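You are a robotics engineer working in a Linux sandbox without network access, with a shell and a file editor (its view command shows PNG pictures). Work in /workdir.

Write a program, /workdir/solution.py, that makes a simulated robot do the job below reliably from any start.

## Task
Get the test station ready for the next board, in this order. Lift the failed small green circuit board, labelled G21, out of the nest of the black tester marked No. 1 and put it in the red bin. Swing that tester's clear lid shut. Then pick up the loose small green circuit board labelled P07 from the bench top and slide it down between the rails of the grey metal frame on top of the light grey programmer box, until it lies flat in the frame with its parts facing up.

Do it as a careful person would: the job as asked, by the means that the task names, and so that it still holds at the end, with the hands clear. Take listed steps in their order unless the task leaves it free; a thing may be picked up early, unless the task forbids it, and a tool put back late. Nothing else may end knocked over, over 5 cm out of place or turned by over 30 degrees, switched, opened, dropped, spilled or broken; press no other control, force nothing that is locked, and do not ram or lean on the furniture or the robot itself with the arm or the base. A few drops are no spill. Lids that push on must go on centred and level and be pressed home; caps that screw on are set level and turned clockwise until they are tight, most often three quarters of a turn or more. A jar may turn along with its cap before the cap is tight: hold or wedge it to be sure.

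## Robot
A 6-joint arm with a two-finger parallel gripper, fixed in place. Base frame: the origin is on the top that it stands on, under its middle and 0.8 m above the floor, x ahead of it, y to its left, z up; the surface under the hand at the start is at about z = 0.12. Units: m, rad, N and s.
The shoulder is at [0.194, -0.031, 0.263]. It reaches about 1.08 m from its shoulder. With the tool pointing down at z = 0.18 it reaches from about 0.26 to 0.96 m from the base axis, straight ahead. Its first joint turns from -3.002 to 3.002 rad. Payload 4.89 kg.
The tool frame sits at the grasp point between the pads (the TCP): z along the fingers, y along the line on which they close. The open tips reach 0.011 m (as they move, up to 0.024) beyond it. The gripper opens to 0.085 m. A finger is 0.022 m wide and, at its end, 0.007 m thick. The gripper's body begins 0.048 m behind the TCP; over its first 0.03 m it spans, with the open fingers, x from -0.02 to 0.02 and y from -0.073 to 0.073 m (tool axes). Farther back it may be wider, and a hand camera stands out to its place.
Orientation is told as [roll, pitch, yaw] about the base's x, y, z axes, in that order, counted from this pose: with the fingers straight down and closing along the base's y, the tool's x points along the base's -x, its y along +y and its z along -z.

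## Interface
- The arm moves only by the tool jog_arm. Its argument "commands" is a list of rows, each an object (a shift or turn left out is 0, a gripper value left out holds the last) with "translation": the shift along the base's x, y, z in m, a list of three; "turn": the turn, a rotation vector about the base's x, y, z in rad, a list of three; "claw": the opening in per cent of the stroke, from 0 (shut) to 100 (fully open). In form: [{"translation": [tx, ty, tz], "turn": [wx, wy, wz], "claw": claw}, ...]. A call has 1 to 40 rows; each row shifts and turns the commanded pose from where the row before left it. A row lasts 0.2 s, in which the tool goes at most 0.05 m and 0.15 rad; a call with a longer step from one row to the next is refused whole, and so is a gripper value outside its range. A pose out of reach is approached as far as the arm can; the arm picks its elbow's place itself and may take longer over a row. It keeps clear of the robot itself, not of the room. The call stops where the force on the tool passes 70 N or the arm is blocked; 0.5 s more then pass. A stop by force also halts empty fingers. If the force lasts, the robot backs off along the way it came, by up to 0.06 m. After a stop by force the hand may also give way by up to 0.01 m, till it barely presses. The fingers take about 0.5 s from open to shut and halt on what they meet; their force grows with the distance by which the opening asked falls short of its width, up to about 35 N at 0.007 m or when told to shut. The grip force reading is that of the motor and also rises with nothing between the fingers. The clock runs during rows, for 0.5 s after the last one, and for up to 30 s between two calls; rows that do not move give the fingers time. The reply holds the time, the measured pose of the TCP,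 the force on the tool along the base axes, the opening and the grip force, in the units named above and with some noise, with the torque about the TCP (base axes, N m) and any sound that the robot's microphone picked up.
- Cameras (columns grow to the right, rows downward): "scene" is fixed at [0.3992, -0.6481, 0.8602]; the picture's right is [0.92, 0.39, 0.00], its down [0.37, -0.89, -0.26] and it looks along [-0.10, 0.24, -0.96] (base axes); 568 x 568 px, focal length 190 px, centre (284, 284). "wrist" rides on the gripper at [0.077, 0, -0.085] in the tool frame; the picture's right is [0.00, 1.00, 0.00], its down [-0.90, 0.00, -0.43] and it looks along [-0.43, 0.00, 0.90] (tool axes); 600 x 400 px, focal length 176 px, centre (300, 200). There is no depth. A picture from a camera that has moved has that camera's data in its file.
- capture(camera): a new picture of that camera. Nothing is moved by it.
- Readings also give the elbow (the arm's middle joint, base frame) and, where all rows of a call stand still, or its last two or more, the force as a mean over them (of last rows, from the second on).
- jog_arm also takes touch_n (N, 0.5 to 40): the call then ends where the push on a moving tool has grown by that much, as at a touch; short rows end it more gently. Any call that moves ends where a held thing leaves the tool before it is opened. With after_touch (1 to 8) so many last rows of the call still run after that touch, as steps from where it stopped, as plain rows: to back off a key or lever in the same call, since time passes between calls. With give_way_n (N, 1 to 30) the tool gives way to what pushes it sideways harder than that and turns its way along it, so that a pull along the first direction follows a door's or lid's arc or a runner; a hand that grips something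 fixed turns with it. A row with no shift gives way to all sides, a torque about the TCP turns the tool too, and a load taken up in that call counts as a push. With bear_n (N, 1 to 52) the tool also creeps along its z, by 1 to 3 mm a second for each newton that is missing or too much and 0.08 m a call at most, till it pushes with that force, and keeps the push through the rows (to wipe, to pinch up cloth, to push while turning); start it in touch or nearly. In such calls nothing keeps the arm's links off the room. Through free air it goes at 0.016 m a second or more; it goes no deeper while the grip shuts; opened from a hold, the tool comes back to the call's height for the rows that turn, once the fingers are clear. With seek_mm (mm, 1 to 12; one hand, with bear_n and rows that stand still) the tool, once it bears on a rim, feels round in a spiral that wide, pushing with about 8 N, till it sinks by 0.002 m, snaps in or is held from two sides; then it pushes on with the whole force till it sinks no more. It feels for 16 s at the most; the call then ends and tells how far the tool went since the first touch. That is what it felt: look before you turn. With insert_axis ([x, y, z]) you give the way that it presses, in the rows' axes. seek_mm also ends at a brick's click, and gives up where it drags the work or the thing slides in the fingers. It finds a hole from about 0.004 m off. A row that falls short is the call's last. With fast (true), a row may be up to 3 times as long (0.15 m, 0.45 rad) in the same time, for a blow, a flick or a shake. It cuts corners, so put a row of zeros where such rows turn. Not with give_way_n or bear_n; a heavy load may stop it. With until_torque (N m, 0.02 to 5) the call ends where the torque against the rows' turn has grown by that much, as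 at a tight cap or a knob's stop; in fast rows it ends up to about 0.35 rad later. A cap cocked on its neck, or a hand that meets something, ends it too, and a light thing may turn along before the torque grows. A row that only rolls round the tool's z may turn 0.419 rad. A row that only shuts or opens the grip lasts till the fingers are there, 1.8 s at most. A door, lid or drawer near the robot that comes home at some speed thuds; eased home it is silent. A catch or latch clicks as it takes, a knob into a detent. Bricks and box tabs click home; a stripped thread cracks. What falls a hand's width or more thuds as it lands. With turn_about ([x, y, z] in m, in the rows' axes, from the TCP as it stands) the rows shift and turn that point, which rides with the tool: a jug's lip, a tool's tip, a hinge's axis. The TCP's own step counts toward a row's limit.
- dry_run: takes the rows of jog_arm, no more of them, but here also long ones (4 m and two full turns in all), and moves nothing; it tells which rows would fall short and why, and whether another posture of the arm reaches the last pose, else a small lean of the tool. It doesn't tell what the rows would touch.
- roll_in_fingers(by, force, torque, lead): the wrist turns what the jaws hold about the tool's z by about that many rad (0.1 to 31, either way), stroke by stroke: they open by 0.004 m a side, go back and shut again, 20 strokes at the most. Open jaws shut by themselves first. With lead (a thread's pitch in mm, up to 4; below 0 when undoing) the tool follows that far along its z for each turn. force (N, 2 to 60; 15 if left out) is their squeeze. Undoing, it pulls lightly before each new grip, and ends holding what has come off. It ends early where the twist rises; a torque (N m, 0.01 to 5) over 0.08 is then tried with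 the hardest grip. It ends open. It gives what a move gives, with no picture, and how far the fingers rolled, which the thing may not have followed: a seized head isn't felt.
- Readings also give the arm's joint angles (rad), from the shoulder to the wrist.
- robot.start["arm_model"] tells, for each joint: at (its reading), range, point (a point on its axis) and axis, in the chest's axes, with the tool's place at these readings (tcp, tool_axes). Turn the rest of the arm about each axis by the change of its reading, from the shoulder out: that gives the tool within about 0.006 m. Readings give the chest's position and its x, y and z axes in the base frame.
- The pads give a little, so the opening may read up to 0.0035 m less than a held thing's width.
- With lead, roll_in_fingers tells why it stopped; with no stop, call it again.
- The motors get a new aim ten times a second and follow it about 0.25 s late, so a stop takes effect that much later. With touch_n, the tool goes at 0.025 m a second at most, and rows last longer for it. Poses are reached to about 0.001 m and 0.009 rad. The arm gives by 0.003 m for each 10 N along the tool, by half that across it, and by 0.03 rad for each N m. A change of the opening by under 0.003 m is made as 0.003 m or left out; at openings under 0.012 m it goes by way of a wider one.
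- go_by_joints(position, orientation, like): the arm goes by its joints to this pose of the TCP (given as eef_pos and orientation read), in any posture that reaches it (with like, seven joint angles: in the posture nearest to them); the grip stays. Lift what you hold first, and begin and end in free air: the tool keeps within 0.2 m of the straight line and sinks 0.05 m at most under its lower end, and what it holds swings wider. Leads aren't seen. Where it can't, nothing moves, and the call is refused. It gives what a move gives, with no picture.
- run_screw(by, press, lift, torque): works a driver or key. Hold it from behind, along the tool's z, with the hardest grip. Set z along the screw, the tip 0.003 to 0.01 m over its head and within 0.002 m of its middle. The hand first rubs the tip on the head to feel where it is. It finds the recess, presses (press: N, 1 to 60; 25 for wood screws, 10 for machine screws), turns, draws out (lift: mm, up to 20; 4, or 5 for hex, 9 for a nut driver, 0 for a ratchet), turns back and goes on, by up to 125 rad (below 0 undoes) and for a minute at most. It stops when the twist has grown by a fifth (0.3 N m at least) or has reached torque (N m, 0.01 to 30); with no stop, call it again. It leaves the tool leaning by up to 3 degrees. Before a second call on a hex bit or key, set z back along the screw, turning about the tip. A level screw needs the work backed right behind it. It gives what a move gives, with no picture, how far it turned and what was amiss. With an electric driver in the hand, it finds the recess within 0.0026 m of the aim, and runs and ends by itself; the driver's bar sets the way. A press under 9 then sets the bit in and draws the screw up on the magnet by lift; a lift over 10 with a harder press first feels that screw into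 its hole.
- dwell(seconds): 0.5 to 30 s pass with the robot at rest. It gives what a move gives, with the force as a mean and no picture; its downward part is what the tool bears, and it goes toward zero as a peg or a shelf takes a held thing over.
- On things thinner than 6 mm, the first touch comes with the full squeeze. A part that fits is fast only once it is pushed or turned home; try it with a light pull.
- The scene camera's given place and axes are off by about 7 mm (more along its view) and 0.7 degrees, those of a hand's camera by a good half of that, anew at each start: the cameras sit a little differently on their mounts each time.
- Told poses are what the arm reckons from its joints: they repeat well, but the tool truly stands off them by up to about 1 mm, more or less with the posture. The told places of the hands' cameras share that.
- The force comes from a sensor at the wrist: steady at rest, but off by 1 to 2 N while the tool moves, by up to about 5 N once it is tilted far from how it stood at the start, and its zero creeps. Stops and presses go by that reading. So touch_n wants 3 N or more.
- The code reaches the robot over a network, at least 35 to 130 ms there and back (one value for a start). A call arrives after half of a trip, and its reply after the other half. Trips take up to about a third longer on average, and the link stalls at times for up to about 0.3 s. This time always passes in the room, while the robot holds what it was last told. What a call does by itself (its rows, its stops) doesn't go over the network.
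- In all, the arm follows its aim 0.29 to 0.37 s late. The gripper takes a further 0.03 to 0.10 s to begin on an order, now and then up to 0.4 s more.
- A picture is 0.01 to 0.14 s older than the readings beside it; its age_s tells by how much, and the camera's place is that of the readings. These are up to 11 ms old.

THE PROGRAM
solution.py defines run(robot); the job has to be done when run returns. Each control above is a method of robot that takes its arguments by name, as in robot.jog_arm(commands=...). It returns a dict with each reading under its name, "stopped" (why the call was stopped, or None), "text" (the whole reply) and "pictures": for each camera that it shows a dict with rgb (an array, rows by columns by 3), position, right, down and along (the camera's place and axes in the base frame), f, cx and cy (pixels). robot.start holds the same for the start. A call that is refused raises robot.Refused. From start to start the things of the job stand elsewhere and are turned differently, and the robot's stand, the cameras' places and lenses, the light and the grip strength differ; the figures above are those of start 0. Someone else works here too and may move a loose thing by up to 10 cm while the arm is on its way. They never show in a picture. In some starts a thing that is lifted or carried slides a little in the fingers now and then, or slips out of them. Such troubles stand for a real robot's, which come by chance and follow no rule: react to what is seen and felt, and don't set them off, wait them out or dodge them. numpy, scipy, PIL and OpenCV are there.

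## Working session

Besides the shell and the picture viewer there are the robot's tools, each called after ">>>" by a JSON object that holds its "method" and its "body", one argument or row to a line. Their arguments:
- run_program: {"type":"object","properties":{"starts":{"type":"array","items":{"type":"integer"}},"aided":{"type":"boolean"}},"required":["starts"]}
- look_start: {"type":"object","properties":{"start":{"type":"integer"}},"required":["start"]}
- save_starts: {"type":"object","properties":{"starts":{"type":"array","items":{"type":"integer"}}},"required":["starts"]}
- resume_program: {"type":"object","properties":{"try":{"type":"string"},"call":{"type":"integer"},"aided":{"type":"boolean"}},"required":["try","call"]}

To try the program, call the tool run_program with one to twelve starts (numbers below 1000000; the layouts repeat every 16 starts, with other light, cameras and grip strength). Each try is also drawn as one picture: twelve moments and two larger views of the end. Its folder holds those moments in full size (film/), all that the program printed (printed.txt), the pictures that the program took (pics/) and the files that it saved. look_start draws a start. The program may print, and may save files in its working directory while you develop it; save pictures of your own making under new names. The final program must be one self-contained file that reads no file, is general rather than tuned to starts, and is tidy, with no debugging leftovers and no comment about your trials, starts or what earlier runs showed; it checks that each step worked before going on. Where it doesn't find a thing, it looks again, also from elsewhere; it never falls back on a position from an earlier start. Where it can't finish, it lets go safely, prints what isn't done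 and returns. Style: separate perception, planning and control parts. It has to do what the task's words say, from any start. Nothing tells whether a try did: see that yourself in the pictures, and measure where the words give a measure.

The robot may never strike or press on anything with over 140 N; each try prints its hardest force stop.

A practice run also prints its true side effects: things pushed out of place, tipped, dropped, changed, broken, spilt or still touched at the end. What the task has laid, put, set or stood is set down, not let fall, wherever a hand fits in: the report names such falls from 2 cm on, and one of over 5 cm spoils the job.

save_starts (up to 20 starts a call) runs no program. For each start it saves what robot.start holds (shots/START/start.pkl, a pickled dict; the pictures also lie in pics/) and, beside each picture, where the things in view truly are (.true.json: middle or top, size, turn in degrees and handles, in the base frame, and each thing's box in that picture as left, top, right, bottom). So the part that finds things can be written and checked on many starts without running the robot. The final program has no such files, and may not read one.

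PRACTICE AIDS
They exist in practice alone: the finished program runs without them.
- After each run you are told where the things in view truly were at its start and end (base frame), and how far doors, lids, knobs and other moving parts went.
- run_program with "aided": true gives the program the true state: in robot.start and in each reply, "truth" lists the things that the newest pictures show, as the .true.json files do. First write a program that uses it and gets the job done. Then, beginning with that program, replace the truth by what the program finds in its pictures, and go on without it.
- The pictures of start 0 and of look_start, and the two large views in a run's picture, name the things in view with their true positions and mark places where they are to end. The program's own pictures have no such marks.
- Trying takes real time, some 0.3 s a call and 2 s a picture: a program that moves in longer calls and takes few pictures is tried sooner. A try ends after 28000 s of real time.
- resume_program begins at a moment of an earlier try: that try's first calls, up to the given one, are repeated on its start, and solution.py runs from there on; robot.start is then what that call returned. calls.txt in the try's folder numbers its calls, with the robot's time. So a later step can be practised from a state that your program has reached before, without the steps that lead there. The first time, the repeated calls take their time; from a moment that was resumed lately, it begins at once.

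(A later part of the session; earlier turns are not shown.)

```bash
cd /workdir && cat src/3_perception.py
```

```text
# ---------------------------------------------------------------------------------------------------------------------
# Perception
# ---------------------------------------------------------------------------------------------------------------------

ON_A_TOP = np.array([0.02, 0.02, 1e-5, 1e-5, 1e-5, 0.2])      # how far a pose may be from its guess
NEARLY_LEVEL = np.array([0.02, 0.02, 0.02, 0.015, 0.015, 0.2])
IN_THE_FINGERS = np.array([0.0003, 0.01, 0.005, 0.15, 0.005, 0.003])
ANY_WAY = np.array([0.02, 0.02, 0.02, 0.3, 0.3, 0.3])
MOUNT_PLAY = np.array([0.004, 0.004, 0.007, 0.008, 0.008, 0.008])
MARK_NOISE = 0.3    # px
HAND_FROM_ROW = 218  # the fingers hide the wrist picture below this row


def told_mount(picture, tool):
    """The wrist camera's pose in the tool's axes, as the robot tells it."""
    axes = np.column_stack([picture["right"], picture["down"], picture["along"]])
    return tool.inverse() @ Pose(picture["position"], Rotation.from_matrix(axes).as_matrix())


class View:
    """A wrist picture, taken at a pose of the tool."""

    def __init__(self, picture, tool, mount):
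        self.rgb = np.asarray(picture["rgb"], np.float32)
        f, cx, cy = picture["f"], picture["cx"] - 0.5, picture["cy"] - 0.5
        self.lens = np.array([[f, 0, cx], [0, f, cy], [0, 0, 1]])
        self.tool, self.camera = tool, tool @ mount

    def project(self, points, camera=None):
        rays = (camera or self.camera).local(points) @ self.lens.T
        return rays[..., :2] / np.maximum(rays[..., 2:], 0.01)

    def on_plane(self, pixel, z):
        ray = self.camera.R @ np.linalg.solve(self.lens, [*pixel, 1])
        return self.camera.p + ray * (z - self.camera.p[2]) / ray[2]

    def shows(self, point):
        u, v = self.project(point)
        return 5 < u < self.rgb.shape[1] - 5 and 5 < v < 0.75 * self.rgb.shape[0]

    def pixel_size(self, point):
        return max(self.camera.local(point)[2], 0.05) / self.lens[0, 0]

    def rectify(self, plane, xs, ys):
        """The picture on the grid xs by ys (evenly spaced) of a pose's x-y plane."""
        seen = self.camera.inverse() @ plane
        grid = np.column_stack([seen.R[:, 0] * (xs[1] - xs[0]), seen.R[:, 1] * (ys[1] - ys[0]),
                                seen.apply((xs[0], ys[0], 0))])
        return cv2.warpPerspective(self.rgb, self.lens @ grid, (len(xs), len(ys)), borderValue=GREY,
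                                   flags=cv2.INTER_LINEAR | cv2.WARP_INVERSE_MAP)


def centred_grid(size, step, extra=0):
    half = int(size / step / 2) + extra
    return np.arange(-half, half + 1) * step


class Patch:
    """A part of a drawing, painted as sharp as a camera with the given pixel size would show it."""

    def __init__(self, drawing, x, y, z, width, length, step, pixel):
        self.middle, self.size, self.step = np.array([x, y, z]) * MM, (width * MM, length * MM), step
        xs, ys = (centred_grid(size, step) / MM for size in self.size)
        self.picture = drawing.paint(*np.meshgrid(x + xs, y + ys), 0.7 * pixel / MM)

    def likeness(self, view, pose, radius):
        """How well the patch matches, for each shift within a radius of where the pose puts it."""
        extra = int(radius / self.step) + 1
        seen = view.rectify(pose @ Pose(self.middle), *(centred_grid(size, self.step, extra) for size in self.size))
        return cv2.matchTemplate(seen[..., :self.picture.shape[2]], self.picture, cv2.TM_CCOEFF_NORMED)


def peak(likeness, step):
    """The top of a map of likeness and the shift to it from the map's middle; 0 if it lies on the rim."""
    row, column = np.unravel_index(likeness.argmax(), likeness.shape)
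    middle = len(likeness) // 2
    if not (0 < row < 2 * middle and 0 < column < 2 * middle):
        return 0.0, np.zeros(3)
    across, along = likeness[row, column - 1:column + 2], likeness[row - 1:row + 2, column]
    fine = [(a - c) / min(2 * (a - 2 * b + c), -1e-9) for a, b, c in (across, along)]
    return float(likeness[row, column]), np.array([column + fine[0] - middle, row + fine[1] - middle, 0]) * step


def best_match(view, patches, guesses, radius):
    """The likeness and the pose, within a radius of one of the guesses, at which the patches together match best."""
    found = []
    for guess in guesses:
        likeness, shift = peak(np.mean([patch.likeness(view, guess, radius) for patch in patches], axis=0),
                               patches[0].step)
        found.append((likeness, guess @ Pose(shift)))
    return max(found, key=lambda item: item[0])


def turned(pose, span, step):
    return [pose @ level(0, 0, 0, yaw) for yaw in centred_grid(2.001 * span, step)]


def search(view, drawing, guess, radius, span=np.pi, step=6 * DEG):
    """The likeness and pose of a drawing's best match in the plane of the guess, within a radius and a span of yaw."""
    x0, x1, y0, y1 = drawing.extent
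    pixel = view.pixel_size(guess.apply((0, 0, drawing.height * MM)))
    whole = Patch(drawing, (x0 + x1) / 2, (y0 + y1) / 2, drawing.height, x1 - x0, y1 - y0, pixel, 1.5 * pixel)
    return best_match(view, [whole], turned(guess, span, step), radius)


@dataclass
class Sighting:
    """A thing's pose, with the marks (own axes) that were found and their pixels."""
    pose: Pose
    view: View
    points: np.ndarray
    pixels: np.ndarray

    def misses(self, pose, camera=None):
        return (self.view.project(pose.apply(self.points), camera) - self.pixels) / MARK_NOISE


def robust_fit(misses, spread):
    """The step that best explains the misses, each of its parts being about as large as its spread at most."""
    fit = least_squares(lambda x: np.concatenate([misses(x * spread).ravel(), 0.3 * x]), np.zeros(len(spread)),
                        loss="cauchy", f_scale=1.5)
    return fit.x * spread


def sight(view, drawing, pose, spread, radii=(0.005, 0.002), least=5):
    """Refine a pose on the drawing's marks; None if too few of them agree."""
    guess = pose
    for radius in radii:
        points, pixels = [], []
        for mark in drawing.marks:
            place = pose.apply(np.array(mark[:3]) * MM)
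            if view.shows(place):
                pixel = view.pixel_size(place)
                patch = Patch(drawing, *mark, pixel / 3, pixel)
                likeness, shift = peak(patch.likeness(view, pose, radius), patch.step)
                if likeness > 0.45:
                    points.append(patch.middle)
                    pixels.append(view.project(place + pose.R @ shift))
        if len(points) < least:
            return None
        seen = Sighting(pose, view, np.array(points), np.array(pixels))
        pose = guess.nudged(robust_fit(lambda step: seen.misses(guess.nudged(step)), spread))
    agree = np.linalg.norm(seen.misses(pose), axis=1) < 3
    return Sighting(pose, view, seen.points[agree], seen.pixels[agree]) if agree.sum() >= least else None


def sight_programmer(view, guess):
    """Sight the programmer through a camera that is not yet calibrated, and so may be off in height."""
    pixel = view.pixel_size(guess.apply(SEAT.p))
    screws = [Patch(PROGRAMMER, *mark, pixel, 1.5 * pixel) for mark in PROGRAMMER.marks]
    guesses = [pose.raised(height) for pose in turned(guess, 6 * DEG, 2 * DEG) for height in centred_grid(0.05, 0.006)]
    _, pose = best_match(view, screws, guesses, 0.03)
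    return sight(view, PROGRAMMER, pose, NEARLY_LEVEL, least=9)


def calibrate(sightings, mount, guess):
    """The camera's true mount and the pose of a standing thing, from sightings of it at different tool poses."""
    def misses(step):
        return np.concatenate([s.misses(guess.nudged(step[6:]), s.view.camera.nudged(step[:6])) for s in sightings])

    step = robust_fit(misses, np.concatenate([MOUNT_PLAY, ON_A_TOP]))
    if np.median(abs(misses(step))) > 1.5:
        raise Trouble("the views of the programmer do not agree")
    return mount.nudged(step[:6]), guess.nudged(step[6:])


def plan_view(view, height_at, xs, ys):
    """The picture as if taken from straight above, given the heights of the tops."""
    points = np.dstack(np.meshgrid(xs, ys))
    pixels = view.project(np.dstack([points, height_at(points) + 0.005])).astype(np.float32)
    return cv2.remap(view.rgb, pixels, None, cv2.INTER_LINEAR, borderValue=GREY)


def spot(view, drawing, height_at, least):
    """Rough poses at which a small thing may lie on the tops below the camera, the likeliest first."""
    step = 3 * MM
    xs, ys = view.camera.p[:2, None] + centred_grid(0.66, step / 2)
    plan = cv2.pyrDown(plan_view(view, height_at, xs, ys))[..., :drawing.channels]
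    x0, x1, y0, y1 = drawing.extent
    grid = centred_grid(np.hypot(x1 - x0, y1 - y0), step / MM)
    yaws, maps = np.arange(0, 360, 9) * DEG, []
    for yaw in yaws:
        x, y = np.moveaxis(np.dstack(np.meshgrid(grid, grid)) @ turn("z", yaw)[:2, :2], 2, 0)
        inside = ((x0 < x) & (x < x1) & (y0 < y) & (y < y1)).astype(np.uint8)
        maps.append(cv2.matchTemplate(plan, drawing.paint(x, y, step / MM), cv2.TM_CCOEFF_NORMED, mask=inside))
    maps = np.nan_to_num(maps, posinf=0)
    best = maps.max(axis=0)
    peaks = np.argwhere((best > least) & (best == cv2.dilate(best, np.ones((15, 15)))))
    poses = []
    for row, column in sorted(peaks, key=lambda cell: -best[tuple(cell)])[:6]:
        x, y = xs[2 * column + len(grid) - 1], ys[2 * row + len(grid) - 1]
        poses.append(level(x, y, height_at((x, y)), yaws[maps[:, row, column].argmax()]))
    return poses


def spot_boards(view, height_at):
    for side, least in ((BOARD, 0.4), (BOARD_BACK, 0.75)):
        yield from (Board(pose, side) for pose in spot(view, side, height_at, least))


def sight_board(view, guess, settled):
    """The board that lies near a guess, or None. Settled tells how a board would come to rest at a place.

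    Only from close by, and with its parts up, can it be seen whether a board lies otherwise."""
    def match(board):
        return search(view, guess.side, board.pose, 0.025, span=15 * DEG, step=3 * DEG)

    as_guessed = match(guess)
    at_rest = match(settled(guess.at(as_guessed[1])))
    likeness, pose = max(as_guessed, at_rest, key=lambda item: item[0])
    if guess.side is BOARD_BACK:
        return guess.at(at_rest[1]) if likeness > 0.82 else None
    if likeness < 0.35:
        return None
    resting = sight(view, BOARD, at_rest[1], ON_A_TOP)
    free = sight(view, BOARD, pose, ANY_WAY, radii=(0.007, 0.004, 0.002))
    close = view.camera.local(pose.p)[2] < 0.2
    otherwise = free and (not resting or (close and not free.pose.near(resting.pose, 0.002, 4 * DEG)))
    seen = free if otherwise else resting
    return Board(seen.pose) if seen and search(view, BOARD, seen.pose, 0.002, span=0)[0] > 0.42 else None


def sight_held_board(view, guess):
    """The pose of the board in the fingers, where it may have slid or swung from the guess; None if it is not seen."""
    swings = [guess @ Pose(R=turn("x", angle * DEG)) for angle in (0, -12, 12, -24, 24, -36, 36)]
    found = sorted((search(view, BOARD, pose, 0.025, span=0) for pose in swings), key=lambda item: -item[0])
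    for _, pose in found[:3]:
        pose = pose.shifted(-pose.R[:, 0] * guess.local(pose.p)[0])
        seen = sight(view, BOARD, pose, IN_THE_FINGERS, radii=(0.006, 0.004, 0.002))
        if seen:
            return seen.pose
    return None


def read_label(view, board, names):
    """The one of the names that a board's label looks most like."""
    x, y, z, width, length = np.array(BOARD_LABEL) * MM
    step = 0.2 * MM
    seen = view.rectify(board @ Pose((x, y, z)), centred_grid(width, step, 4), -centred_grid(length, step, 4))
    blur = 0.6 * view.pixel_size(board.p) / step

    def likeness(name):
        ink = cv2.putText(np.zeros((120, 260), np.uint8), name, (10, 100), cv2.FONT_HERSHEY_SIMPLEX, 3.5, 255, 14)
        left, top, w, h = cv2.boundingRect(ink)
        ink = cv2.resize(ink[top:top + h, left:left + w], (int(width / step), int(length / step)))
        ink = cv2.GaussianBlur(ink.astype(np.float32), (0, 0), blur, borderType=cv2.BORDER_CONSTANT)
        return cv2.matchTemplate(seen.mean(axis=2), -ink, cv2.TM_CCOEFF_NORMED).max()

    return max(names, key=likeness)


def bin_faces():
    w, n, h = BIN_HALF_WIDTH, BIN_HALF_LENGTH, BIN_HEIGHT
    foot = np.array([(-w, -n, 0), (w, -n, 0), (w, n, 0), (-w, n, 0)]) * (0.94, 0.97, 1)
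    rim = np.array([(-w, -n, h), (w, -n, h), (w, n, h), (-w, n, h)])
    front = foot[:2] + (rim[:2] - foot[:2]) * BIN_FRONT / h
    return np.array([foot, [foot[0], foot[1], front[1], front[0]],
                     *[[foot[i], foot[j], rim[j], rim[i]] for i, j in ((1, 2), (2, 3), (3, 0))]])


def find_bin(view, rows=HAND_FROM_ROW, known=None):
    """The pose at which the bin's outline best covers the largest red patch above a row of the picture.

    A known pose is kept unless another one fits clearly better. None if there is neither."""
    red, green, blue = cv2.split(view.rgb[:rows])
    mask = ((red > 1.3 * np.maximum(green, blue) + 12) & (green < 1.25 * blue + 10)).astype(np.uint8)
    contours, _ = cv2.findContours(cv2.morphologyEx(mask, cv2.MORPH_OPEN, np.ones((3, 3))), cv2.RETR_EXTERNAL,
                                   cv2.CHAIN_APPROX_NONE)
    patch = max(contours, key=cv2.contourArea, default=None)
    if patch is None or cv2.contourArea(patch) < 1500:
        return known
    mask = cv2.drawContours(np.zeros_like(mask), [patch], 0, 255, cv2.FILLED)
    faces = bin_faces()

    def mismatch(x):
        drawn = np.zeros_like(mask)
        for face in view.project(level(x[0], x[1], 0, x[2]).apply(faces)):
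            cv2.fillConvexPoly(drawn, np.round(16 * face).astype(np.int32), 255, cv2.LINE_8, 4)
        return cv2.countNonZero(drawn ^ mask) / cv2.countNonZero(mask)

    def improve(x, size):
        simplex = np.vstack([x, x + np.diag([size, size, 10 * size])])
        return minimize(mismatch, x, method="Nelder-Mead", options=dict(initial_simplex=simplex, xatol=size / 20))

    middle = view.on_plane(np.argwhere(mask).mean(axis=0)[::-1], 0.7 * BIN_HEIGHT)
    fits = [improve(np.array([middle[0], middle[1], yaw]), 0.03) for yaw in np.arange(8) * np.pi / 4]
    best = improve(min(fits, key=lambda fit: fit.fun).x, 0.004)
    if best.fun > 0.12 or (known and mismatch([*known.p[:2], known.yaw]) < best.fun + 0.06):
        return known
    return level(best.x[0], best.x[1], 0, best.x[2])
```

```bash
cd /workdir && cat src/4_planning.py src/5_control.py
```

```text
# ---------------------------------------------------------------------------------------------------------------------
# Planning
# ---------------------------------------------------------------------------------------------------------------------

OPEN_FOR_BOARD = BOARD_WIDTH + 0.011
SHUT_ON_BOARD = BOARD_WIDTH - 0.007
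FINGERTIPS_WAY = np.array([*product((-11, -5, 0, 5, 11), (-42, -35, -29, 29, 35, 42), (0,))]) * MM     # as they shut


@dataclass
class Scene:
    """What is known of the bench."""
    programmer: Pose = None
    tester: Pose = None
    bin: Pose = None
    lid_shut: bool = False

    def groups(self):
        groups = [(self.programmer, PROGRAMMER_BOXES), (self.bin, BIN_BOXES),
                  (self.tester, TESTER_BOXES + (SHUT_LID_BOXES if self.lid_shut else OPEN_LID_BOXES))]
        return [(pose, boxes) for pose, boxes in groups if pose]

    def distances(self, points):
        """From each point to the nearest box; 0 inside one."""
        squares = np.full(len(points), 1.0)
        for pose, boxes in self.groups():
            x, y, z = pose.local(points).T
            for x0, x1, y0, y1, top in boxes:
                squares = np.minimum(squares, (x - np.clip(x, x0, x1)) ** 2 + (y - np.clip(y, y0, y1)) ** 2
                                     + np.maximum(z - top, 0) ** 2)
        return np.sqrt(squares)

    def height_at(self, points):
        """The height of the top under each point; only its x and y count."""
        points = np.asarray(points)[..., :2]
        heights = np.zeros(points.shape[:-1])
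        for pose, boxes in self.groups():
            x, y = np.moveaxis((points - pose.p[:2]) @ pose.R[:2, :2], -1, 0)
            for x0, x1, y0, y1, top in boxes:
                heights = np.maximum(heights, top * ((x0 <= x) & (x <= x1) & (y0 <= y) & (y <= y1)))
        return heights

    def settled(self, board):
        """The board at the same place and yaw, as low as it can lie on what is under it."""
        flat = level(*board.pose.p[:2], 0, board.pose.yaw)
        points = board.at(flat).underside()
        heights = self.height_at(points)
        bears = heights < self.height_at(flat.p) + 0.025
        x, y, _ = flat.local(points[bears]).T
        z, slope_x, slope_y = linprog([1, 0, 0], A_ub=-np.column_stack([np.ones_like(x), x, y]), b_ub=-heights[bears],
                                      bounds=[(0, None), (-0.5, 0.5), (-0.5, 0.5)]).x
        return board.at(flat @ Pose((0, 0, z), turn("xy", np.arctan([slope_y, -slope_x]))))

    def clearance(self, tool, body):
        """The least distance of the wrist and of the body's points (tool axes) from the things on the bench."""
        return min(self.distances(tool.apply(body)).min(), self.distances(wrist_joints(tool)).min() - WRIST_RADIUS)

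    def lowest_clear(self, tool, body, margin):
        """The pose of the tool, raised till the body keeps a margin from the things on the bench."""
        while self.clearance(tool, body) < margin:
            tool = tool.raised(0.005)
        return tool

    def in_bin(self, point):
        local = self.bin.local(point)
        return abs(local[0]) < BIN_HALF_WIDTH and abs(local[1]) < BIN_HALF_LENGTH and local[2] < BIN_FRONT


def polar(point):
    x, y = point[:2] - BASE_AXIS
    return np.array([np.hypot(x, y), np.arctan2(y, x)])


def wrist_joints(tool):
    """The middles of the three wrist joints at a pose of the tool."""
    centre = tool.apply((0, 0, -WRIST_BEHIND_TCP))
    radius, bearing = polar(centre)
    sideways = turn("z", bearing - np.arcsin(min(WRIST_LINKS[1] / radius, 1)))[:, 1]
    inward = np.cross(sideways, tool.R[:, 2])
    second = centre + WRIST_LINKS[0] * inward / np.linalg.norm(inward)
    return np.array([centre, second, second - WRIST_LINKS[1] * sideways])


def crowding(tool):
    """How far the wrist comes too near to the robot's stand."""
    return max(0.0, 0.30 - polar(tool.apply((0, 0, -WRIST_BEHIND_TCP)))[0])


def body_points(opening, held=None):
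    points = hand_points(round(opening, 3))
    return np.vstack([points, held.apply(BOARD_CORNERS)]) if held else points


def sweep(start, goal, yaw_turn):
    """Poses on a curve round the base from start to goal, on which the tool turns about the vertical by yaw_turn."""
    rest = Rotation.from_matrix((turn("z", yaw_turn) @ start.R).T @ goal.R).as_rotvec()
    length = np.linalg.norm(goal.p[:2] - start.p[:2])
    count = int(np.clip(max(length / 0.04, (abs(yaw_turn) + np.linalg.norm(rest)) / 0.14) + 1, 1, 30))
    poses = []
    for t in np.linspace(0, 1, count + 1):
        radius, bearing = (1 - t) * polar(start.p) + t * polar(goal.p)
        x, y = BASE_AXIS + radius * np.array([np.cos(bearing), np.sin(bearing)])
        poses.append(Pose((x, y, 0), turn("z", t * yaw_turn) @ start.R @ Rotation.from_rotvec(t * rest).as_matrix()))
    return poses


def plan_routes(scene, start, goal, body):
    """Ways to a goal: straight up, across as low as is clear, straight down. The shorter turn of the wrist first."""
    short = wrap(goal.yaw - start.yaw)
    for yaw_turn in (short, short - np.copysign(2 * np.pi, short)):
        across = sweep(start, goal, yaw_turn)
        margin = np.clip(min(scene.clearance(start, body), scene.clearance(goal, body)), 0.012, 0.02) - 0.001
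        height = max(start.p[2], goal.p[2])
        for pose in across:
            height = scene.lowest_clear(pose.at_height(height), body, margin).p[2]
        for extra in (0, 0.15):
            yield [pose.at_height(height + extra) for pose in across] + [goal]


def viewpoint(target, height, yaw=0.0):
    """The tool pose that puts the camera above a target."""
    tool = tool_pose((target[0], target[1], height), yaw)
    return tool.shifted(-tool.R[:, 0] * (CAMERA_IN_TOOL[0] - 0.1 * (height - target[2])))


def roomy_first(scene, body, rated, place):
    """Of the (cost, hold) pairs, the holds at which the body is clear of other things: the roomy and cheap ones first."""
    tight = []
    for _, hold in sorted(rated, key=lambda item: item[0]):
        room = min(scene.clearance(tool, body) for tool in place(hold))
        if room > 0.011:
            yield hold
        elif room > 0.004:
            tight.append(hold)
    yield from tight


def plan_grasps(scene, board, best_lean=0.0):
    """Grasps by the long edges, as poses of the tool in a board's axes, the best first.

    The shut fingertips are level with the board's underside, and have to get about that far down beside it."""
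    pose, rated = board.pose, []
    across = np.arcsin(pose.R[2, 0])
    rolls = np.linspace(0, across, 3) if abs(across) > 3 * DEG else [0]
    for side, lean, along, roll in product((0, np.pi), np.arange(-36, 37, 6) * DEG, np.arange(-34, 3, 6) * MM, rolls):
        low = BOARD_WIDTH / 2 * abs(np.sin(roll))
        tips = Pose((0, along, FINGER_HALF_WIDTH * abs(np.sin(lean)) - low), turn("y", roll))
        tips = tips @ tool_pose((0, 0, 0), np.pi / 2 + side, lean)
        points = (pose @ tips).apply(FINGERTIPS_WAY)
        short = np.max(scene.height_at(points) - points[:, 2])
        if short < BOARD_THICKNESS / 2:
            grasp = tips @ Pose((0, 0, -tip_reach(BOARD_WIDTH)))
            rated.append((abs(lean - best_lean) / (12 * DEG) + 0.2 * side + 50 * abs(along + 0.016) + 5 * abs(roll)
                          + 1500 * max(short, -0.002) + 100 * crowding(pose @ grasp), grasp))
    return roomy_first(scene, body_points(OPEN_FOR_BOARD), rated, lambda grasp: [(pose @ grasp).raised(0.015)])


def plan_slide_goals(scene, board):
    """Places to which a board can be slid, never against an edge or off a top, and be grasped; the nearest first."""
    step, start = 0.005, scene.settled(board)
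    ends = {direction: start for direction in range(0, 360, 30)}
    for count in range(1, 25):
        for direction, before in list(ends.items()):
            pushed = before.at(before.pose.shifted(step * turn("z", direction * DEG)[:, 0]))
            points, after = pushed.underside(), scene.settled(pushed)
            if np.max(scene.height_at(points) - points[:, 2]) > 0.003 or after.pose.p[2] < start.pose.p[2] - 0.025:
                del ends[direction]
                continue
            ends[direction] = after
            if count % 6 == 0 and after.pose.tilt < 8 * DEG and next(plan_grasps(scene, after), None):
                yield after.pose


def plan_touches(scene, pose, goal):
    """Poses (in a board's axes) of the shut fingers on it, clear of other things at both ends of a slide."""
    rated = []
    for x, yaw, lean in product((0, -0.016, 0.016), np.arange(0, 360, 45) * DEG, np.array([0, 12, 24]) * DEG):
        touch = pose.inverse() @ tool_pose(pose.apply((x, -0.01, 0.007)), yaw, lean) @ Pose((0, 0, -tip_reach(0)))
        rated.append((lean / (12 * DEG) + 50 * abs(x) + 100 * crowding(pose @ touch), touch))
    return roomy_first(scene, hand_points(0), rated,
                       lambda touch: [(pose @ touch).shifted(shift).raised(0.015) for shift in (0, goal.p - pose.p)])


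def plan_topples(scene, held):
    """Tool poses at which a board held face down stands on end on the programmer, about to topple onto its back."""
    body, rated = body_points(OPEN_FOR_BOARD), []
    for end, yaw in product((1, -1), np.arange(0, 360, 15) * DEG):
        landing = scene.programmer @ level(*FLAT_TOP, yaw)
        standing = Pose(R=turn("x", end * 105 * DEG - BACK_SLANT))
        corners = standing.apply(BOARD_CORNERS)
        foot = corners[corners[:, 2].argmin()] * (0, 1, 1)
        tool = landing @ standing.shifted((0, end * 0.042, 0) - foot) @ held.inverse()
        if scene.clearance(tool, body) > 0.004 and tool.R[2, 2] < -0.05:
            outward = tool.R[:2, 2] @ turn("z", polar(tool.p)[1])[:2, 0]
            rated.append((tool.R[2, 2] - outward, tool))
    return [tool for _, tool in sorted(rated, key=lambda item: item[0])]


def plan_bin_poses(scene, held):
    """Tool poses in the bin's axes at which the held board is down in the bin and the hand clear of it, best first."""
    body, board, rated = body_points(OPEN_FOR_BOARD, held), held.apply(BOARD_CORNERS), []
    for side, swing, lean, roll, gap in product((0, np.pi), np.array([0, -15, 15]) * DEG, np.arange(-12, 37, 4) * DEG,
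                                                np.array([0, -8, 8]) * DEG, (0.001, 0.008, 0.02)):
        tool = tool_pose((0, 0, 0), side + swing, lean) @ Pose(R=turn("x", roll))
        tool = tool.raised(BIN_FLOOR + gap - tool.apply(body)[:, 2].min())
        points = tool.apply(body)
        sunk = points[points[:, 2] < BIN_HEIGHT + 0.005, :2]
        low, high = -BIN_INSIDE - sunk.min(axis=0), BIN_INSIDE - sunk.max(axis=0)
        slack = min(high - low) / 2
        fall = tool.apply(board)[::2, 2].mean() - BIN_FLOOR
        if slack < 0.004 or fall > 0.04:
            continue
        margin = min(slack, 0.009)
        for x, y in product(*np.linspace(low + margin, high - margin, 3).T):
            pose = tool.shifted((x, y, 0))
            room = min(x - low[0], high[0] - x, y - low[1], high[1] - y, 0.02)
            cost = 60 * gap + 300 * max(0.0, fall - 0.016) - 50 * room + abs(roll) + 100 * crowding(scene.bin @ pose)
            rated.append((cost, pose))
    rated.sort(key=lambda item: item[0])
    return (pose for _, pose in rated if scene.clearance((scene.bin @ pose).raised(0.005), body) > 0.004)


def handle_pose(scene, lid_angle):
    """The tool round the lid's handle; it leans toward the robot, and with the lid while that is far open."""
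    around = HANDLE_WHEN_SHUT - lid_angle
    bar = LID_HINGE + HANDLE_RADIUS * np.array([np.cos(around), 0, np.sin(around)])
    with_lid = np.interp(lid_angle, (30 * DEG, LID_OPEN), (0, 30 * DEG))
    axes = turn("y", with_lid) @ tool_pose(bar, -np.pi / 2, -20 * DEG).R
    return scene.tester @ Pose(bar, axes) @ Pose((0, 0, -0.012))


# ---------------------------------------------------------------------------------------------------------------------
# Control
# ---------------------------------------------------------------------------------------------------------------------

FAST, GENTLE, CREEP = 0.048, 0.02, 0.003    # m a row
ROW_TURN, ROWS_IN_A_CALL = 0.145, 40
GIVE = 0.0003                               # m for each N along the tool


def rows_between(poses, step, step_turn=ROW_TURN):
    rows = []
    for before, after in zip(poses, poses[1:]):
        shift, rotation = before.way_to(after)
        count = int(np.ceil(max(np.linalg.norm(shift) / step, np.linalg.norm(rotation) / step_turn, 0.5)))
        rows += [dict(translation=(shift / count).tolist(), turn=(rotation / count).tolist()) for _ in range(count)]
    return rows


class Arm:
    """Moves the robot and keeps its latest readings."""

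    def __init__(self, robot):
        self.robot = robot
        self.held = None    # the pose of the held board in the tool's axes
        self.clicks = 0
        self.read(robot.start)

    def read(self, reply):
        self.pose = Pose(reply["eef_pos"], Rotation.from_euler("xyz", reply["orientation"]).as_matrix() @ TOOL_DOWN)
        self.opening, self.force = reply["opening"], np.array(reply["force"])
        self.clicks += any("heard" in line and "click" in line for line in reply["text"].splitlines())
        if self.held and not self.grips(BOARD_WIDTH):
            pose, self.held = self.pose @ self.held, None
            raise Slip(pose)
        return reply["stopped"]

    def grips(self, width):
        return abs(self.opening - width) < 0.004

    def picture(self):
        return self.robot.capture(camera="wrist")["pictures"]["wrist"]

    def reaches(self, poses):
        rows = rows_between([self.pose, *poses], 1.0, np.pi)
        try:
            return "every row is in reach" in self.robot.dry_run(commands=rows)["text"]
        except self.robot.Refused:
            return False

    def run_rows(self, rows, **options):
        for first in range(0, len(rows), ROWS_IN_A_CALL):
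            stopped = self.read(self.robot.jog_arm(commands=rows[first:first + ROWS_IN_A_CALL], **options))
            if stopped:
                return stopped
        return None

    def move(self, poses, step=FAST):
        """Go through free air along the poses."""
        stopped = self.run_rows(rows_between([self.pose, *poses], step))
        if stopped or not self.pose.near(poses[-1], 0.005, 2 * DEG):
            raise Trouble(f"the arm did not get through ({stopped or 'out of reach'})")

    def feel(self, pose, step=CREEP, force=3):
        """Go toward a pose till something is touched; returns how far short of the pose the tool stopped."""
        self.run_rows(rows_between([self.pose, pose], step), touch_n=force)
        return np.linalg.norm(pose.p - self.pose.p)

    def guide(self, poses, step=GENTLE):
        """Shift the arm's aim as the poses do, however far a load has pushed the tool off it."""
        stopped = self.run_rows(rows_between(poses, step))
        if stopped:
            raise Trouble(f"the arm was stopped ({stopped})")

    def drag(self, shift, force=5):
        """Shift the tool while it keeps pressing on what it touches."""
        self.run_rows(rows_between([self.pose, self.pose.shifted(shift)], CREEP), bear_n=force)

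    def set_fingers(self, opening):
        self.run_rows([dict(claw=100 * opening / STROKE)])

    def let_go(self, opening):
        self.held = None
        self.set_fingers(opening)
```

```bash
cd /workdir && cat src/6_job.py
```

```text
# ---------------------------------------------------------------------------------------------------------------------
# The job
# ---------------------------------------------------------------------------------------------------------------------

FAILED, NEXT = "G21", "P07"
ATTEMPTS = 5
ROUNDS = 12     # of finding, fetching and putting, for each board
STATION_VIEWS = [(0.27, -0.50), (0.15, -0.50), (0.38, -0.35), (0.45, -0.10)]
BENCH_VIEWS = [(0.46, -0.04), (0.46, 0.14), (0.44, -0.22), (0.56, 0.0), (0.36, 0.0)]
BENCH_PLACES = [(0.42, -0.16), (0.42, 0.0), (0.42, 0.16), (0.56, -0.12), (0.56, 0.08), (0.28, 0.10), (0.28, -0.08)]
PROGRAMMER_PLACES = [(-0.06, 0.05, 0), (0.11, 0.22, 0), (-0.04, 0.26, 0), (0.17, 0.02, 0)]
TESTER_PLACES = [(0, 0, 0), (0, 0.13, 0), (-0.13, 0.08, 0)]
CALIBRATION_VIEWS = [((0.05, 0.09, 0.30), 0), ((0.01, 0, 0.26), 0), ((-0.06, 0.02, 0.28), -179), ((0, -0.02, 0.30), -90)]
TESTER_FROM_PROGRAMMER = level(-0.137, -0.266, 0)
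CLEAR_OF_NEST = (0.01, 0.11, 0.17)     # where a board is lifted off the tester, in its axes


class Job:
    def __init__(self, robot):
        self.arm = Arm(robot)
        self.scene = Scene()
        self.mount = told_mount(self.arm.picture(), self.arm.pose)
        self.boards = {}    # where each was last

    # Moving and looking

    def body(self):
        return body_points(max(self.arm.opening, OPEN_FOR_BOARD), self.arm.held)

    def route(self, goal, then=()):
        """A way to the goal that the arm can follow and go on from through further poses; None if there is none."""
        routes = plan_routes(self.scene, self.arm.pose, goal, self.body())
        return next((route for route in routes if self.arm.reaches([*route, *then])), None)

    def follow(self, route):
        self.arm.move(route, GENTLE * 2 if self.arm.held else FAST)

    def travel(self, goal):
        route = self.route(goal)
        if route:
            self.follow(route)
        return bool(route)

    def look(self):
        return View(self.arm.picture(), self.arm.pose, self.mount)

    def views_from(self, poses):
        return (self.look() for pose in poses if self.travel(pose))

    def views_of(self, target, rise, skip=0):
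        """Pictures from above a target, with the tool turned as it is (unless that is skipped) and then other ways."""
        yaws = self.arm.pose.yaw + np.array([0, -90, 90, 180][skip:]) * DEG
        poses = [viewpoint(target, max(target[2] + rise, 0.26), yaw) for yaw in yaws]
        return self.views_from(pose for pose in poses
                               if not crowding(pose) and self.scene.clearance(pose, self.body()) > 0.02)

    def back_off(self):
        """Get the hand up and away from whatever it is at."""
        arm = self.arm
        if not arm.held and arm.opening < OPEN_FOR_BOARD - 0.012:
            arm.guide([arm.pose, arm.pose.raised(0.004)])
            arm.set_fingers(arm.opening + 0.012)
        arm.guide([arm.pose, arm.pose.raised(0.05)])

    # Finding the things

    def survey(self):
        self.find_programmer()
        self.find_bin()
        self.find_tester()

    def find_programmer(self):
        """Find the programmer, and calibrate the wrist camera on its screws."""
        for view in self.views_from(tool_pose((x, y, 0.45)) for x, y in STATION_VIEWS):
            likeness, guess = search(view, PROGRAMMER, level(*view.camera.p[:2], 0), 0.25)
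            if likeness < 0.5:
                continue
            self.scene.programmer = guess
            poses = [guess @ tool_pose(place, yaw * DEG) for place, yaw in CALIBRATION_VIEWS]
            sightings = [seen for close in self.views_from(poses) if (seen := sight_programmer(close, guess))]
            if len(sightings) >= 3:
                self.mount, self.scene.programmer = calibrate(sightings, self.mount, guess)
                return
            self.scene.programmer = None
        raise Trouble("the programmer was not found")

    def find_tester(self):
        guess = self.scene.programmer @ TESTER_FROM_PROGRAMMER
        poses = [guess @ tool_pose((x, y, z), yaw * DEG)
                 for x, y, z, yaw in ((0, -0.02, 0.33, -90), (0.02, 0, 0.35, 0), (0, 0.02, 0.40, -90))]
        for view in self.views_from(poses):
            _, pose = search(view, TESTER, guess, 0.06, span=12 * DEG, step=2 * DEG)
            seen = sight(view, TESTER, pose, ON_A_TOP, least=4)
            if seen:
                self.scene.tester = seen.pose
                self.boards[FAILED] = Board(seen.pose @ NEST)
                return
        raise Trouble("tester No. 1 was not found")

    def find_bin(self):
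        for view in self.views_from(tool_pose((x, y, 0.40)) for x, y in BENCH_VIEWS):
            rough = find_bin(view)
            if rough:
                self.scene.bin = rough
                for close in self.views_of(rough.p, 0.34):
                    self.scene.bin = find_bin(close) or rough
                    break
                return
        raise Trouble("the red bin was not found")

    def note_bin(self, view, rows=HAND_FROM_ROW):
        """Check the bin's place in a picture; tells whether it has been moved."""
        known = self.scene.bin
        self.scene.bin = find_bin(view, rows, known)
        return not self.scene.bin.near(known, 0.008, 4 * DEG)

    def name_of(self, view, board):
        """Which board this is: by its label from close by, else by where the boards were last, if that tells."""
        if board.side is BOARD and view.camera.local(board.pose.p)[2] < 0.19:
            return read_label(view, board.pose, (FAILED, NEXT))
        for name, known in self.boards.items():
            if known.side is board.side and known.pose.near(board.pose, 0.02, 20 * DEG):
                return name
        return read_label(view, board.pose, (FAILED, NEXT)) if board.side is BOARD else None

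    def board_in(self, view, name):
        """The named board in a picture, or None."""
        known = [self.boards[name]] if name in self.boards and view.shows(self.boards[name].pose.p) else []
        for guess in chain(known, spot_boards(view, self.scene.height_at)):
            board = sight_board(view, guess, self.scene.settled)
            if board and self.name_of(view, board) in (name, None):
                return board
        return None

    def search_views(self, near):
        """Pictures from here, from above a place, and then of the whole bench and station, working outward."""
        scene = self.scene
        yield self.look()
        places = [*BENCH_PLACES, *scene.programmer.apply(PROGRAMMER_PLACES)[:, :2], *scene.tester.apply(TESTER_PLACES)[:, :2]]
        places = [near[:2], *sorted(places, key=lambda place: np.linalg.norm(place - near[:2]))]
        for rise, skip in ((0.10, 0), (0.20, 1)):
            for place in places:
                yield from islice(self.views_of(np.array([*place, scene.height_at(place)]), rise, skip), 1)

    def find_board(self, name):
        near = self.boards[name].pose.p if name in self.boards else self.arm.pose.p
        for view in self.search_views(near):
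            board = self.board_in(view, name)
            if board:
                self.boards[name] = board
                return board
        raise Lost(f"board {name} was not found")

    def note_held(self, name):
        """Measure how a board with its parts up sits in the fingers; returns the picture and whether that worked."""
        view = self.look()
        board = self.boards[name].side is BOARD and sight_held_board(view, self.arm.pose @ self.arm.held)
        if board:
            self.arm.held = self.arm.pose.inverse() @ board
        return view, bool(board)

    # Handling boards

    def approach(self, name, holds, opening):
        """Go over a board for the first of the holds (the tool in its axes) that is in reach; None if none is."""
        pose = self.boards[name].pose
        for hold in islice(holds, 12):
            route = self.route((pose @ hold).raised(0.06), then=[pose @ hold])
            if route:
                break
        else:
            return None
        self.arm.set_fingers(opening)
        self.follow(route[:-1] if self.arm.pose.p[2] > route[-1].p[2] + 0.1 else route)
        if pose.p[2] < 0.05 and self.note_bin(self.look()):
            if self.scene.clearance((pose @ hold).raised(0.015), body_points(opening)) < 0.004:
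                raise Trouble("the bin is in the way")
        return hold

    def come_down(self, name, hold):
        """Come down to just over a hold, sighting the board on the way; tells whether it lies as was planned for."""
        planned = self.boards[name]
        for height in (0.06, 0.02):
            self.arm.move([(self.boards[name].pose @ hold).raised(height)], GENTLE)
            view = self.look()
            board = sight_board(view, self.boards[name], self.scene.settled)
            if not board:
                raise Miss(f"board {name} is not where it was seen")
            found = self.name_of(view, board) or name
            del self.boards[name]
            self.boards[found] = board
            if found != name:
                raise Trouble(f"this is board {found}")
            if not board.pose.near(planned.pose, 0.004, 4 * DEG):
                return False
        return True

    def pick(self, name):
        """Take a board by its long edges and lift it clear; tells whether there was room for that."""
        arm = self.arm
        lean = -12 * DEG if name == FAILED else 0 if self.boards[name].side is BOARD else -36 * DEG
        for _ in range(3):
            grasp = self.approach(name, plan_grasps(self.scene, self.boards[name], lean), OPEN_FOR_BOARD)
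            if not grasp:
                return False
            if self.come_down(name, grasp):
                break
        tool = self.boards[name].pose @ grasp
        closing = tip_reach(BOARD_WIDTH) - tip_reach(OPEN_FOR_BOARD)
        arm.move([tool.raised(0.02)], GENTLE)
        short = arm.feel(tool.raised(-closing - 0.003)) - 0.003
        arm.guide([arm.pose, arm.pose.raised(closing + 0.0004)])
        if short < BOARD_THICKNESS - 0.001:
            arm.set_fingers(SHUT_ON_BOARD)
        if not arm.grips(BOARD_WIDTH):
            raise Miss(f"the fingers did not get hold of board {name}")
        arm.held = arm.pose.inverse() @ self.boards[name].pose
        arm.move([arm.pose.raised(0.025)], 2 * CREEP)
        self.note_held(name)
        return True

    def slide(self, name, goals):
        """Press the shut fingertips lightly on a board and slide it to the first of the goals that allows it."""
        arm, board = self.arm, self.boards[name]
        for goal in goals:
            touch = self.approach(name, plan_touches(self.scene, board.pose, goal), 0)
            if touch:
                break
        else:
            raise Trouble(f"there is no room to get at board {name}")
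        arm.move([(board.pose @ touch).raised(0.02)], GENTLE)
        arm.feel((board.pose @ touch).raised(-0.01))
        arm.drag((goal.p - board.pose.p) * (1, 1, 0))
        arm.guide([arm.pose, arm.pose.raised(0.06)])
        self.boards[name] = board.at(goal)

    def set_down(self, name, tool, gap=0.015):
        """Lower the held board to a pose of the tool, or till it touches within a gap above that, and let go."""
        arm = self.arm
        if arm.feel(tool, 2 * CREEP, force=4) > gap:
            raise Trouble("something was touched on the way down")
        self.boards[name] = self.scene.settled(self.boards[name].at(arm.pose @ arm.held))
        arm.let_go(OPEN_FOR_BOARD)

    def carry_over_programmer(self, axes):
        """Take the held board low over the programmer's flat top, so that it is never over the gaps beside it."""
        over = Pose(self.scene.programmer.apply(FLAT_TOP + (0.04, 0, 0)), axes)
        if not self.travel(self.scene.lowest_clear(over, self.body(), 0.025)):
            raise Trouble("there is no way over the programmer")

    def turn_low(self, axes):
        """Turn the tool where it is, as low as there is room for."""
        self.travel(self.scene.lowest_clear(Pose(self.arm.pose.p, axes), self.body(), 0.02))

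    def put_in_bin(self):
        arm, scene = self.arm, self.scene
        if scene.tester.local(arm.pose.p)[1] < 0.2:
            self.travel(scene.lowest_clear(Pose(scene.tester.apply(CLEAR_OF_NEST), arm.pose.R), self.body(), 0.015))
            self.carry_over_programmer(arm.pose.R)
        for _ in range(ATTEMPTS):
            planned_for = arm.held
            for place in islice(plan_bin_poses(scene, arm.held), 25):
                tool = scene.bin @ place
                route = self.route(tool.raised(BIN_HEIGHT + 0.03), then=[tool])
                if route:
                    break
            else:
                raise Trouble("the hand does not get into the bin")
            self.follow(route)
            view, _ = self.note_held(FAILED)
            board_from_row = view.project((arm.pose @ arm.held).apply(BOARD_CORNERS))[:, 1].min()
            bin_moved = self.note_bin(view, int(min(board_from_row - 4, HAND_FROM_ROW)))
            if not bin_moved and arm.held.near(planned_for, 0.004, 5 * DEG):
                break
        self.set_down(FAILED, tool)
        arm.move([arm.pose.raised(BIN_HEIGHT + 0.03)], GENTLE)
        self.note_bin(self.look())

    def turn_over(self):
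        """Stand the face-down board on end on the programmer and let it topple onto its back, if the grasp allows."""
        arm = self.arm
        self.carry_over_programmer(arm.pose.R)
        for tool in plan_topples(self.scene, arm.held)[:12]:
            away = (tool @ Pose((0, 0, -0.07))).raised(0.02)
            route = self.route(tool.raised(0.03), then=[tool, away])
            if route:
                self.follow(route)
                self.set_down(NEXT, tool.raised(-0.015), gap=0.03)
                self.boards[NEXT] = Board(self.scene.programmer @ Pose(FLAT_TOP))
                arm.move([away], GENTLE)
                return
        self.lay_on_programmer()

    def lay_on_programmer(self):
        """Lay the held board on the programmer's flat top, where there is room to take it anew."""
        arm = self.arm
        for yaw in (arm.pose @ arm.held).yaw + np.array([0, 90, -90, 180]) * DEG:
            tool = self.scene.programmer @ level(*FLAT_TOP, yaw) @ arm.held.inverse()
            if self.travel(tool.raised(0.03)):
                self.set_down(NEXT, tool.raised(-0.005))
                arm.move([arm.pose.raised(0.06)], GENTLE)
                return
        raise Trouble("there is no way to lay the board down")

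    def put_in_frame(self):
        arm, scene = self.arm, self.scene

        def over_seat(height):
            """The tool with the board level over the frame and the fingertips at a height over the rails."""
            tool = scene.programmer @ SEAT @ arm.held.inverse()
            return tool.raised(RAIL_TOP + height - tool.apply(hand_points(BOARD_WIDTH))[:, 2].min())

        if self.boards[NEXT].side is BOARD_BACK:
            return self.turn_over()
        if arm.pose.p[2] < RAIL_TOP:
            self.turn_low(over_seat(0).R)
            self.carry_over_programmer(over_seat(0).R)
        if not self.travel(over_seat(0.025)):
            raise Trouble("there is no way to the frame")
        for _ in range(ATTEMPTS):
            self.note_held(NEXT)
            arm.move([over_seat(0.006)], 2 * CREEP)
            short = arm.feel(over_seat(-0.002))
            _, seen = self.note_held(NEXT)
            off = (scene.programmer @ SEAT).inverse() @ arm.pose @ arm.held
            lined_up = np.hypot(*off.p[:2]) < 0.0008 and abs(off.yaw) < 0.7 * DEG and off.tilt < 4 * DEG
            if seen and lined_up and short < 0.005:
                break
            arm.move([arm.pose.raised(0.008)], 2 * CREEP)
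        else:
            return self.lay_on_programmer()
        self.boards[NEXT] = Board(scene.programmer @ SEAT)
        arm.let_go(BOARD_WIDTH + 0.007)
        arm.move([arm.pose.raised(0.05)], GENTLE)

    def fetch(self, name, misses):
        """Take a board, or else slide it into the frame on whose rails it lies, or to where it can be taken."""
        board, seat = self.boards[name], self.scene.programmer @ SEAT
        if name == NEXT and board.side is BOARD and board.pose.near(seat, 0.02, 12 * DEG):
            self.slide(name, [seat])
        elif misses > 1 or not self.pick(name):
            self.slide(name, islice(plan_slide_goals(self.scene, board), 5))

    def deliver(self, name, put, arrived):
        """Fetch a board and put it away, until it is seen to have arrived."""
        misses = 0
        for _ in range(ROUNDS):
            try:
                if not self.arm.held:
                    if arrived(self.find_board(name)):
                        return
                    self.fetch(name, misses)
                    misses = 0
                if self.arm.held:
                    put()
            except Lost:
                raise
            except Trouble as trouble:
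                print(f"{name}: {trouble}")
                misses = (misses + isinstance(trouble, Miss)) % 3
                if isinstance(trouble, Slip):
                    self.boards[name] = self.scene.settled(self.boards[name].at(trouble.pose))
                self.back_off()
        raise Trouble(f"board {name} could not be put away")

    # The three steps

    def reject_failed_board(self):
        self.deliver(FAILED, self.put_in_bin, lambda board: self.scene.in_bin(board.pose.p))

    def take_handle(self, lid_angle):
        arm, tool = self.arm, handle_pose(self.scene, lid_angle)
        before = tool @ Pose((0, 0, -0.08))
        arm.set_fingers(0.024)
        if not self.travel(before):
            raise Trouble("the lid's handle is out of reach")
        if arm.feel(tool, 2 * CREEP, force=5) < 0.004:
            arm.set_fingers(0)
            if arm.grips(HANDLE_THICKNESS):
                return True
        self.leave_handle()
        return False

    def leave_handle(self):
        self.arm.set_fingers(0.026)
        self.arm.move([self.arm.pose @ Pose((0, 0, -0.08))], GENTLE)

    def swing_and_latch(self, lid_angle):
        """Lead the lid down by its handle and press it home; tells whether the catch has taken."""
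        arm, scene = self.arm, self.scene
        arm.guide([handle_pose(scene, angle) for angle in np.linspace(lid_angle, 3 * DEG, 32)])
        clicks = arm.clicks
        for angle in np.arange(3, -7, -0.75) * DEG:
            arm.guide([handle_pose(scene, angle), handle_pose(scene, angle - 0.75 * DEG)])
            if arm.clicks > clicks or arm.force[2] > 48:
                break
        home = arm.pose.p[2] < handle_pose(scene, 0.7 * DEG).p[2]
        arm.guide([arm.pose, arm.pose.raised(0.8 * GIVE * max(arm.force[2], 0))])
        return arm.clicks > clicks or home

    def shut_lid(self):
        for lid_angle in (LID_OPEN, LID_OPEN, 3 * DEG, LID_OPEN, 3 * DEG):
            if self.take_handle(lid_angle):
                try:
                    self.scene.lid_shut = self.swing_and_latch(lid_angle)
                except Trouble as trouble:
                    print(f"lid: {trouble}")
                self.leave_handle()
                if self.scene.lid_shut:
                    return
        raise Trouble("the lid did not latch")

    def seated(self, board):
        off = (self.scene.programmer @ SEAT).inverse() @ board.pose
        return (board.side is BOARD and abs(off.p[:2]).max() < 0.003 and abs(off.p[2]) < 0.002
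                and abs(off.yaw) < 4 * DEG and off.tilt < 4 * DEG)

    def load_programmer(self):
        self.travel(tool_pose((*BENCH_VIEWS[2], 0.32)))
        self.deliver(NEXT, self.put_in_frame, self.seated)

    def finish(self):
        """Set down whatever is still held and take the hand clear."""
        arm = self.arm
        if arm.held:
            board = arm.pose @ arm.held
            arm.feel(arm.pose.raised(self.scene.height_at(board.p) - board.p[2] - 0.003), 2 * CREEP)
            arm.let_go(OPEN_FOR_BOARD)
        arm.move([arm.pose.at_height(max(arm.pose.p[2], 0.38))])


def run(robot):
    job = Job(robot)
    to_do = [(job.survey, "find the station"), (job.reject_failed_board, f"put board {FAILED} in the red bin"),
             (job.shut_lid, "shut the tester's lid"), (job.load_programmer, f"put board {NEXT} in the programmer")]
    try:
        while to_do:
            to_do[0][0]()
            to_do.pop(0)
        print("The job is done.")
    except (Trouble, robot.Refused) as trouble:
        print(f"Stopped: {trouble}. Not done: {'; '.join(words for _, words in to_do)}.")
    try:
        job.finish()
    except (Trouble, robot.Refused) as trouble:
        print(f"The hand could not be taken clear: {trouble}.")
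```

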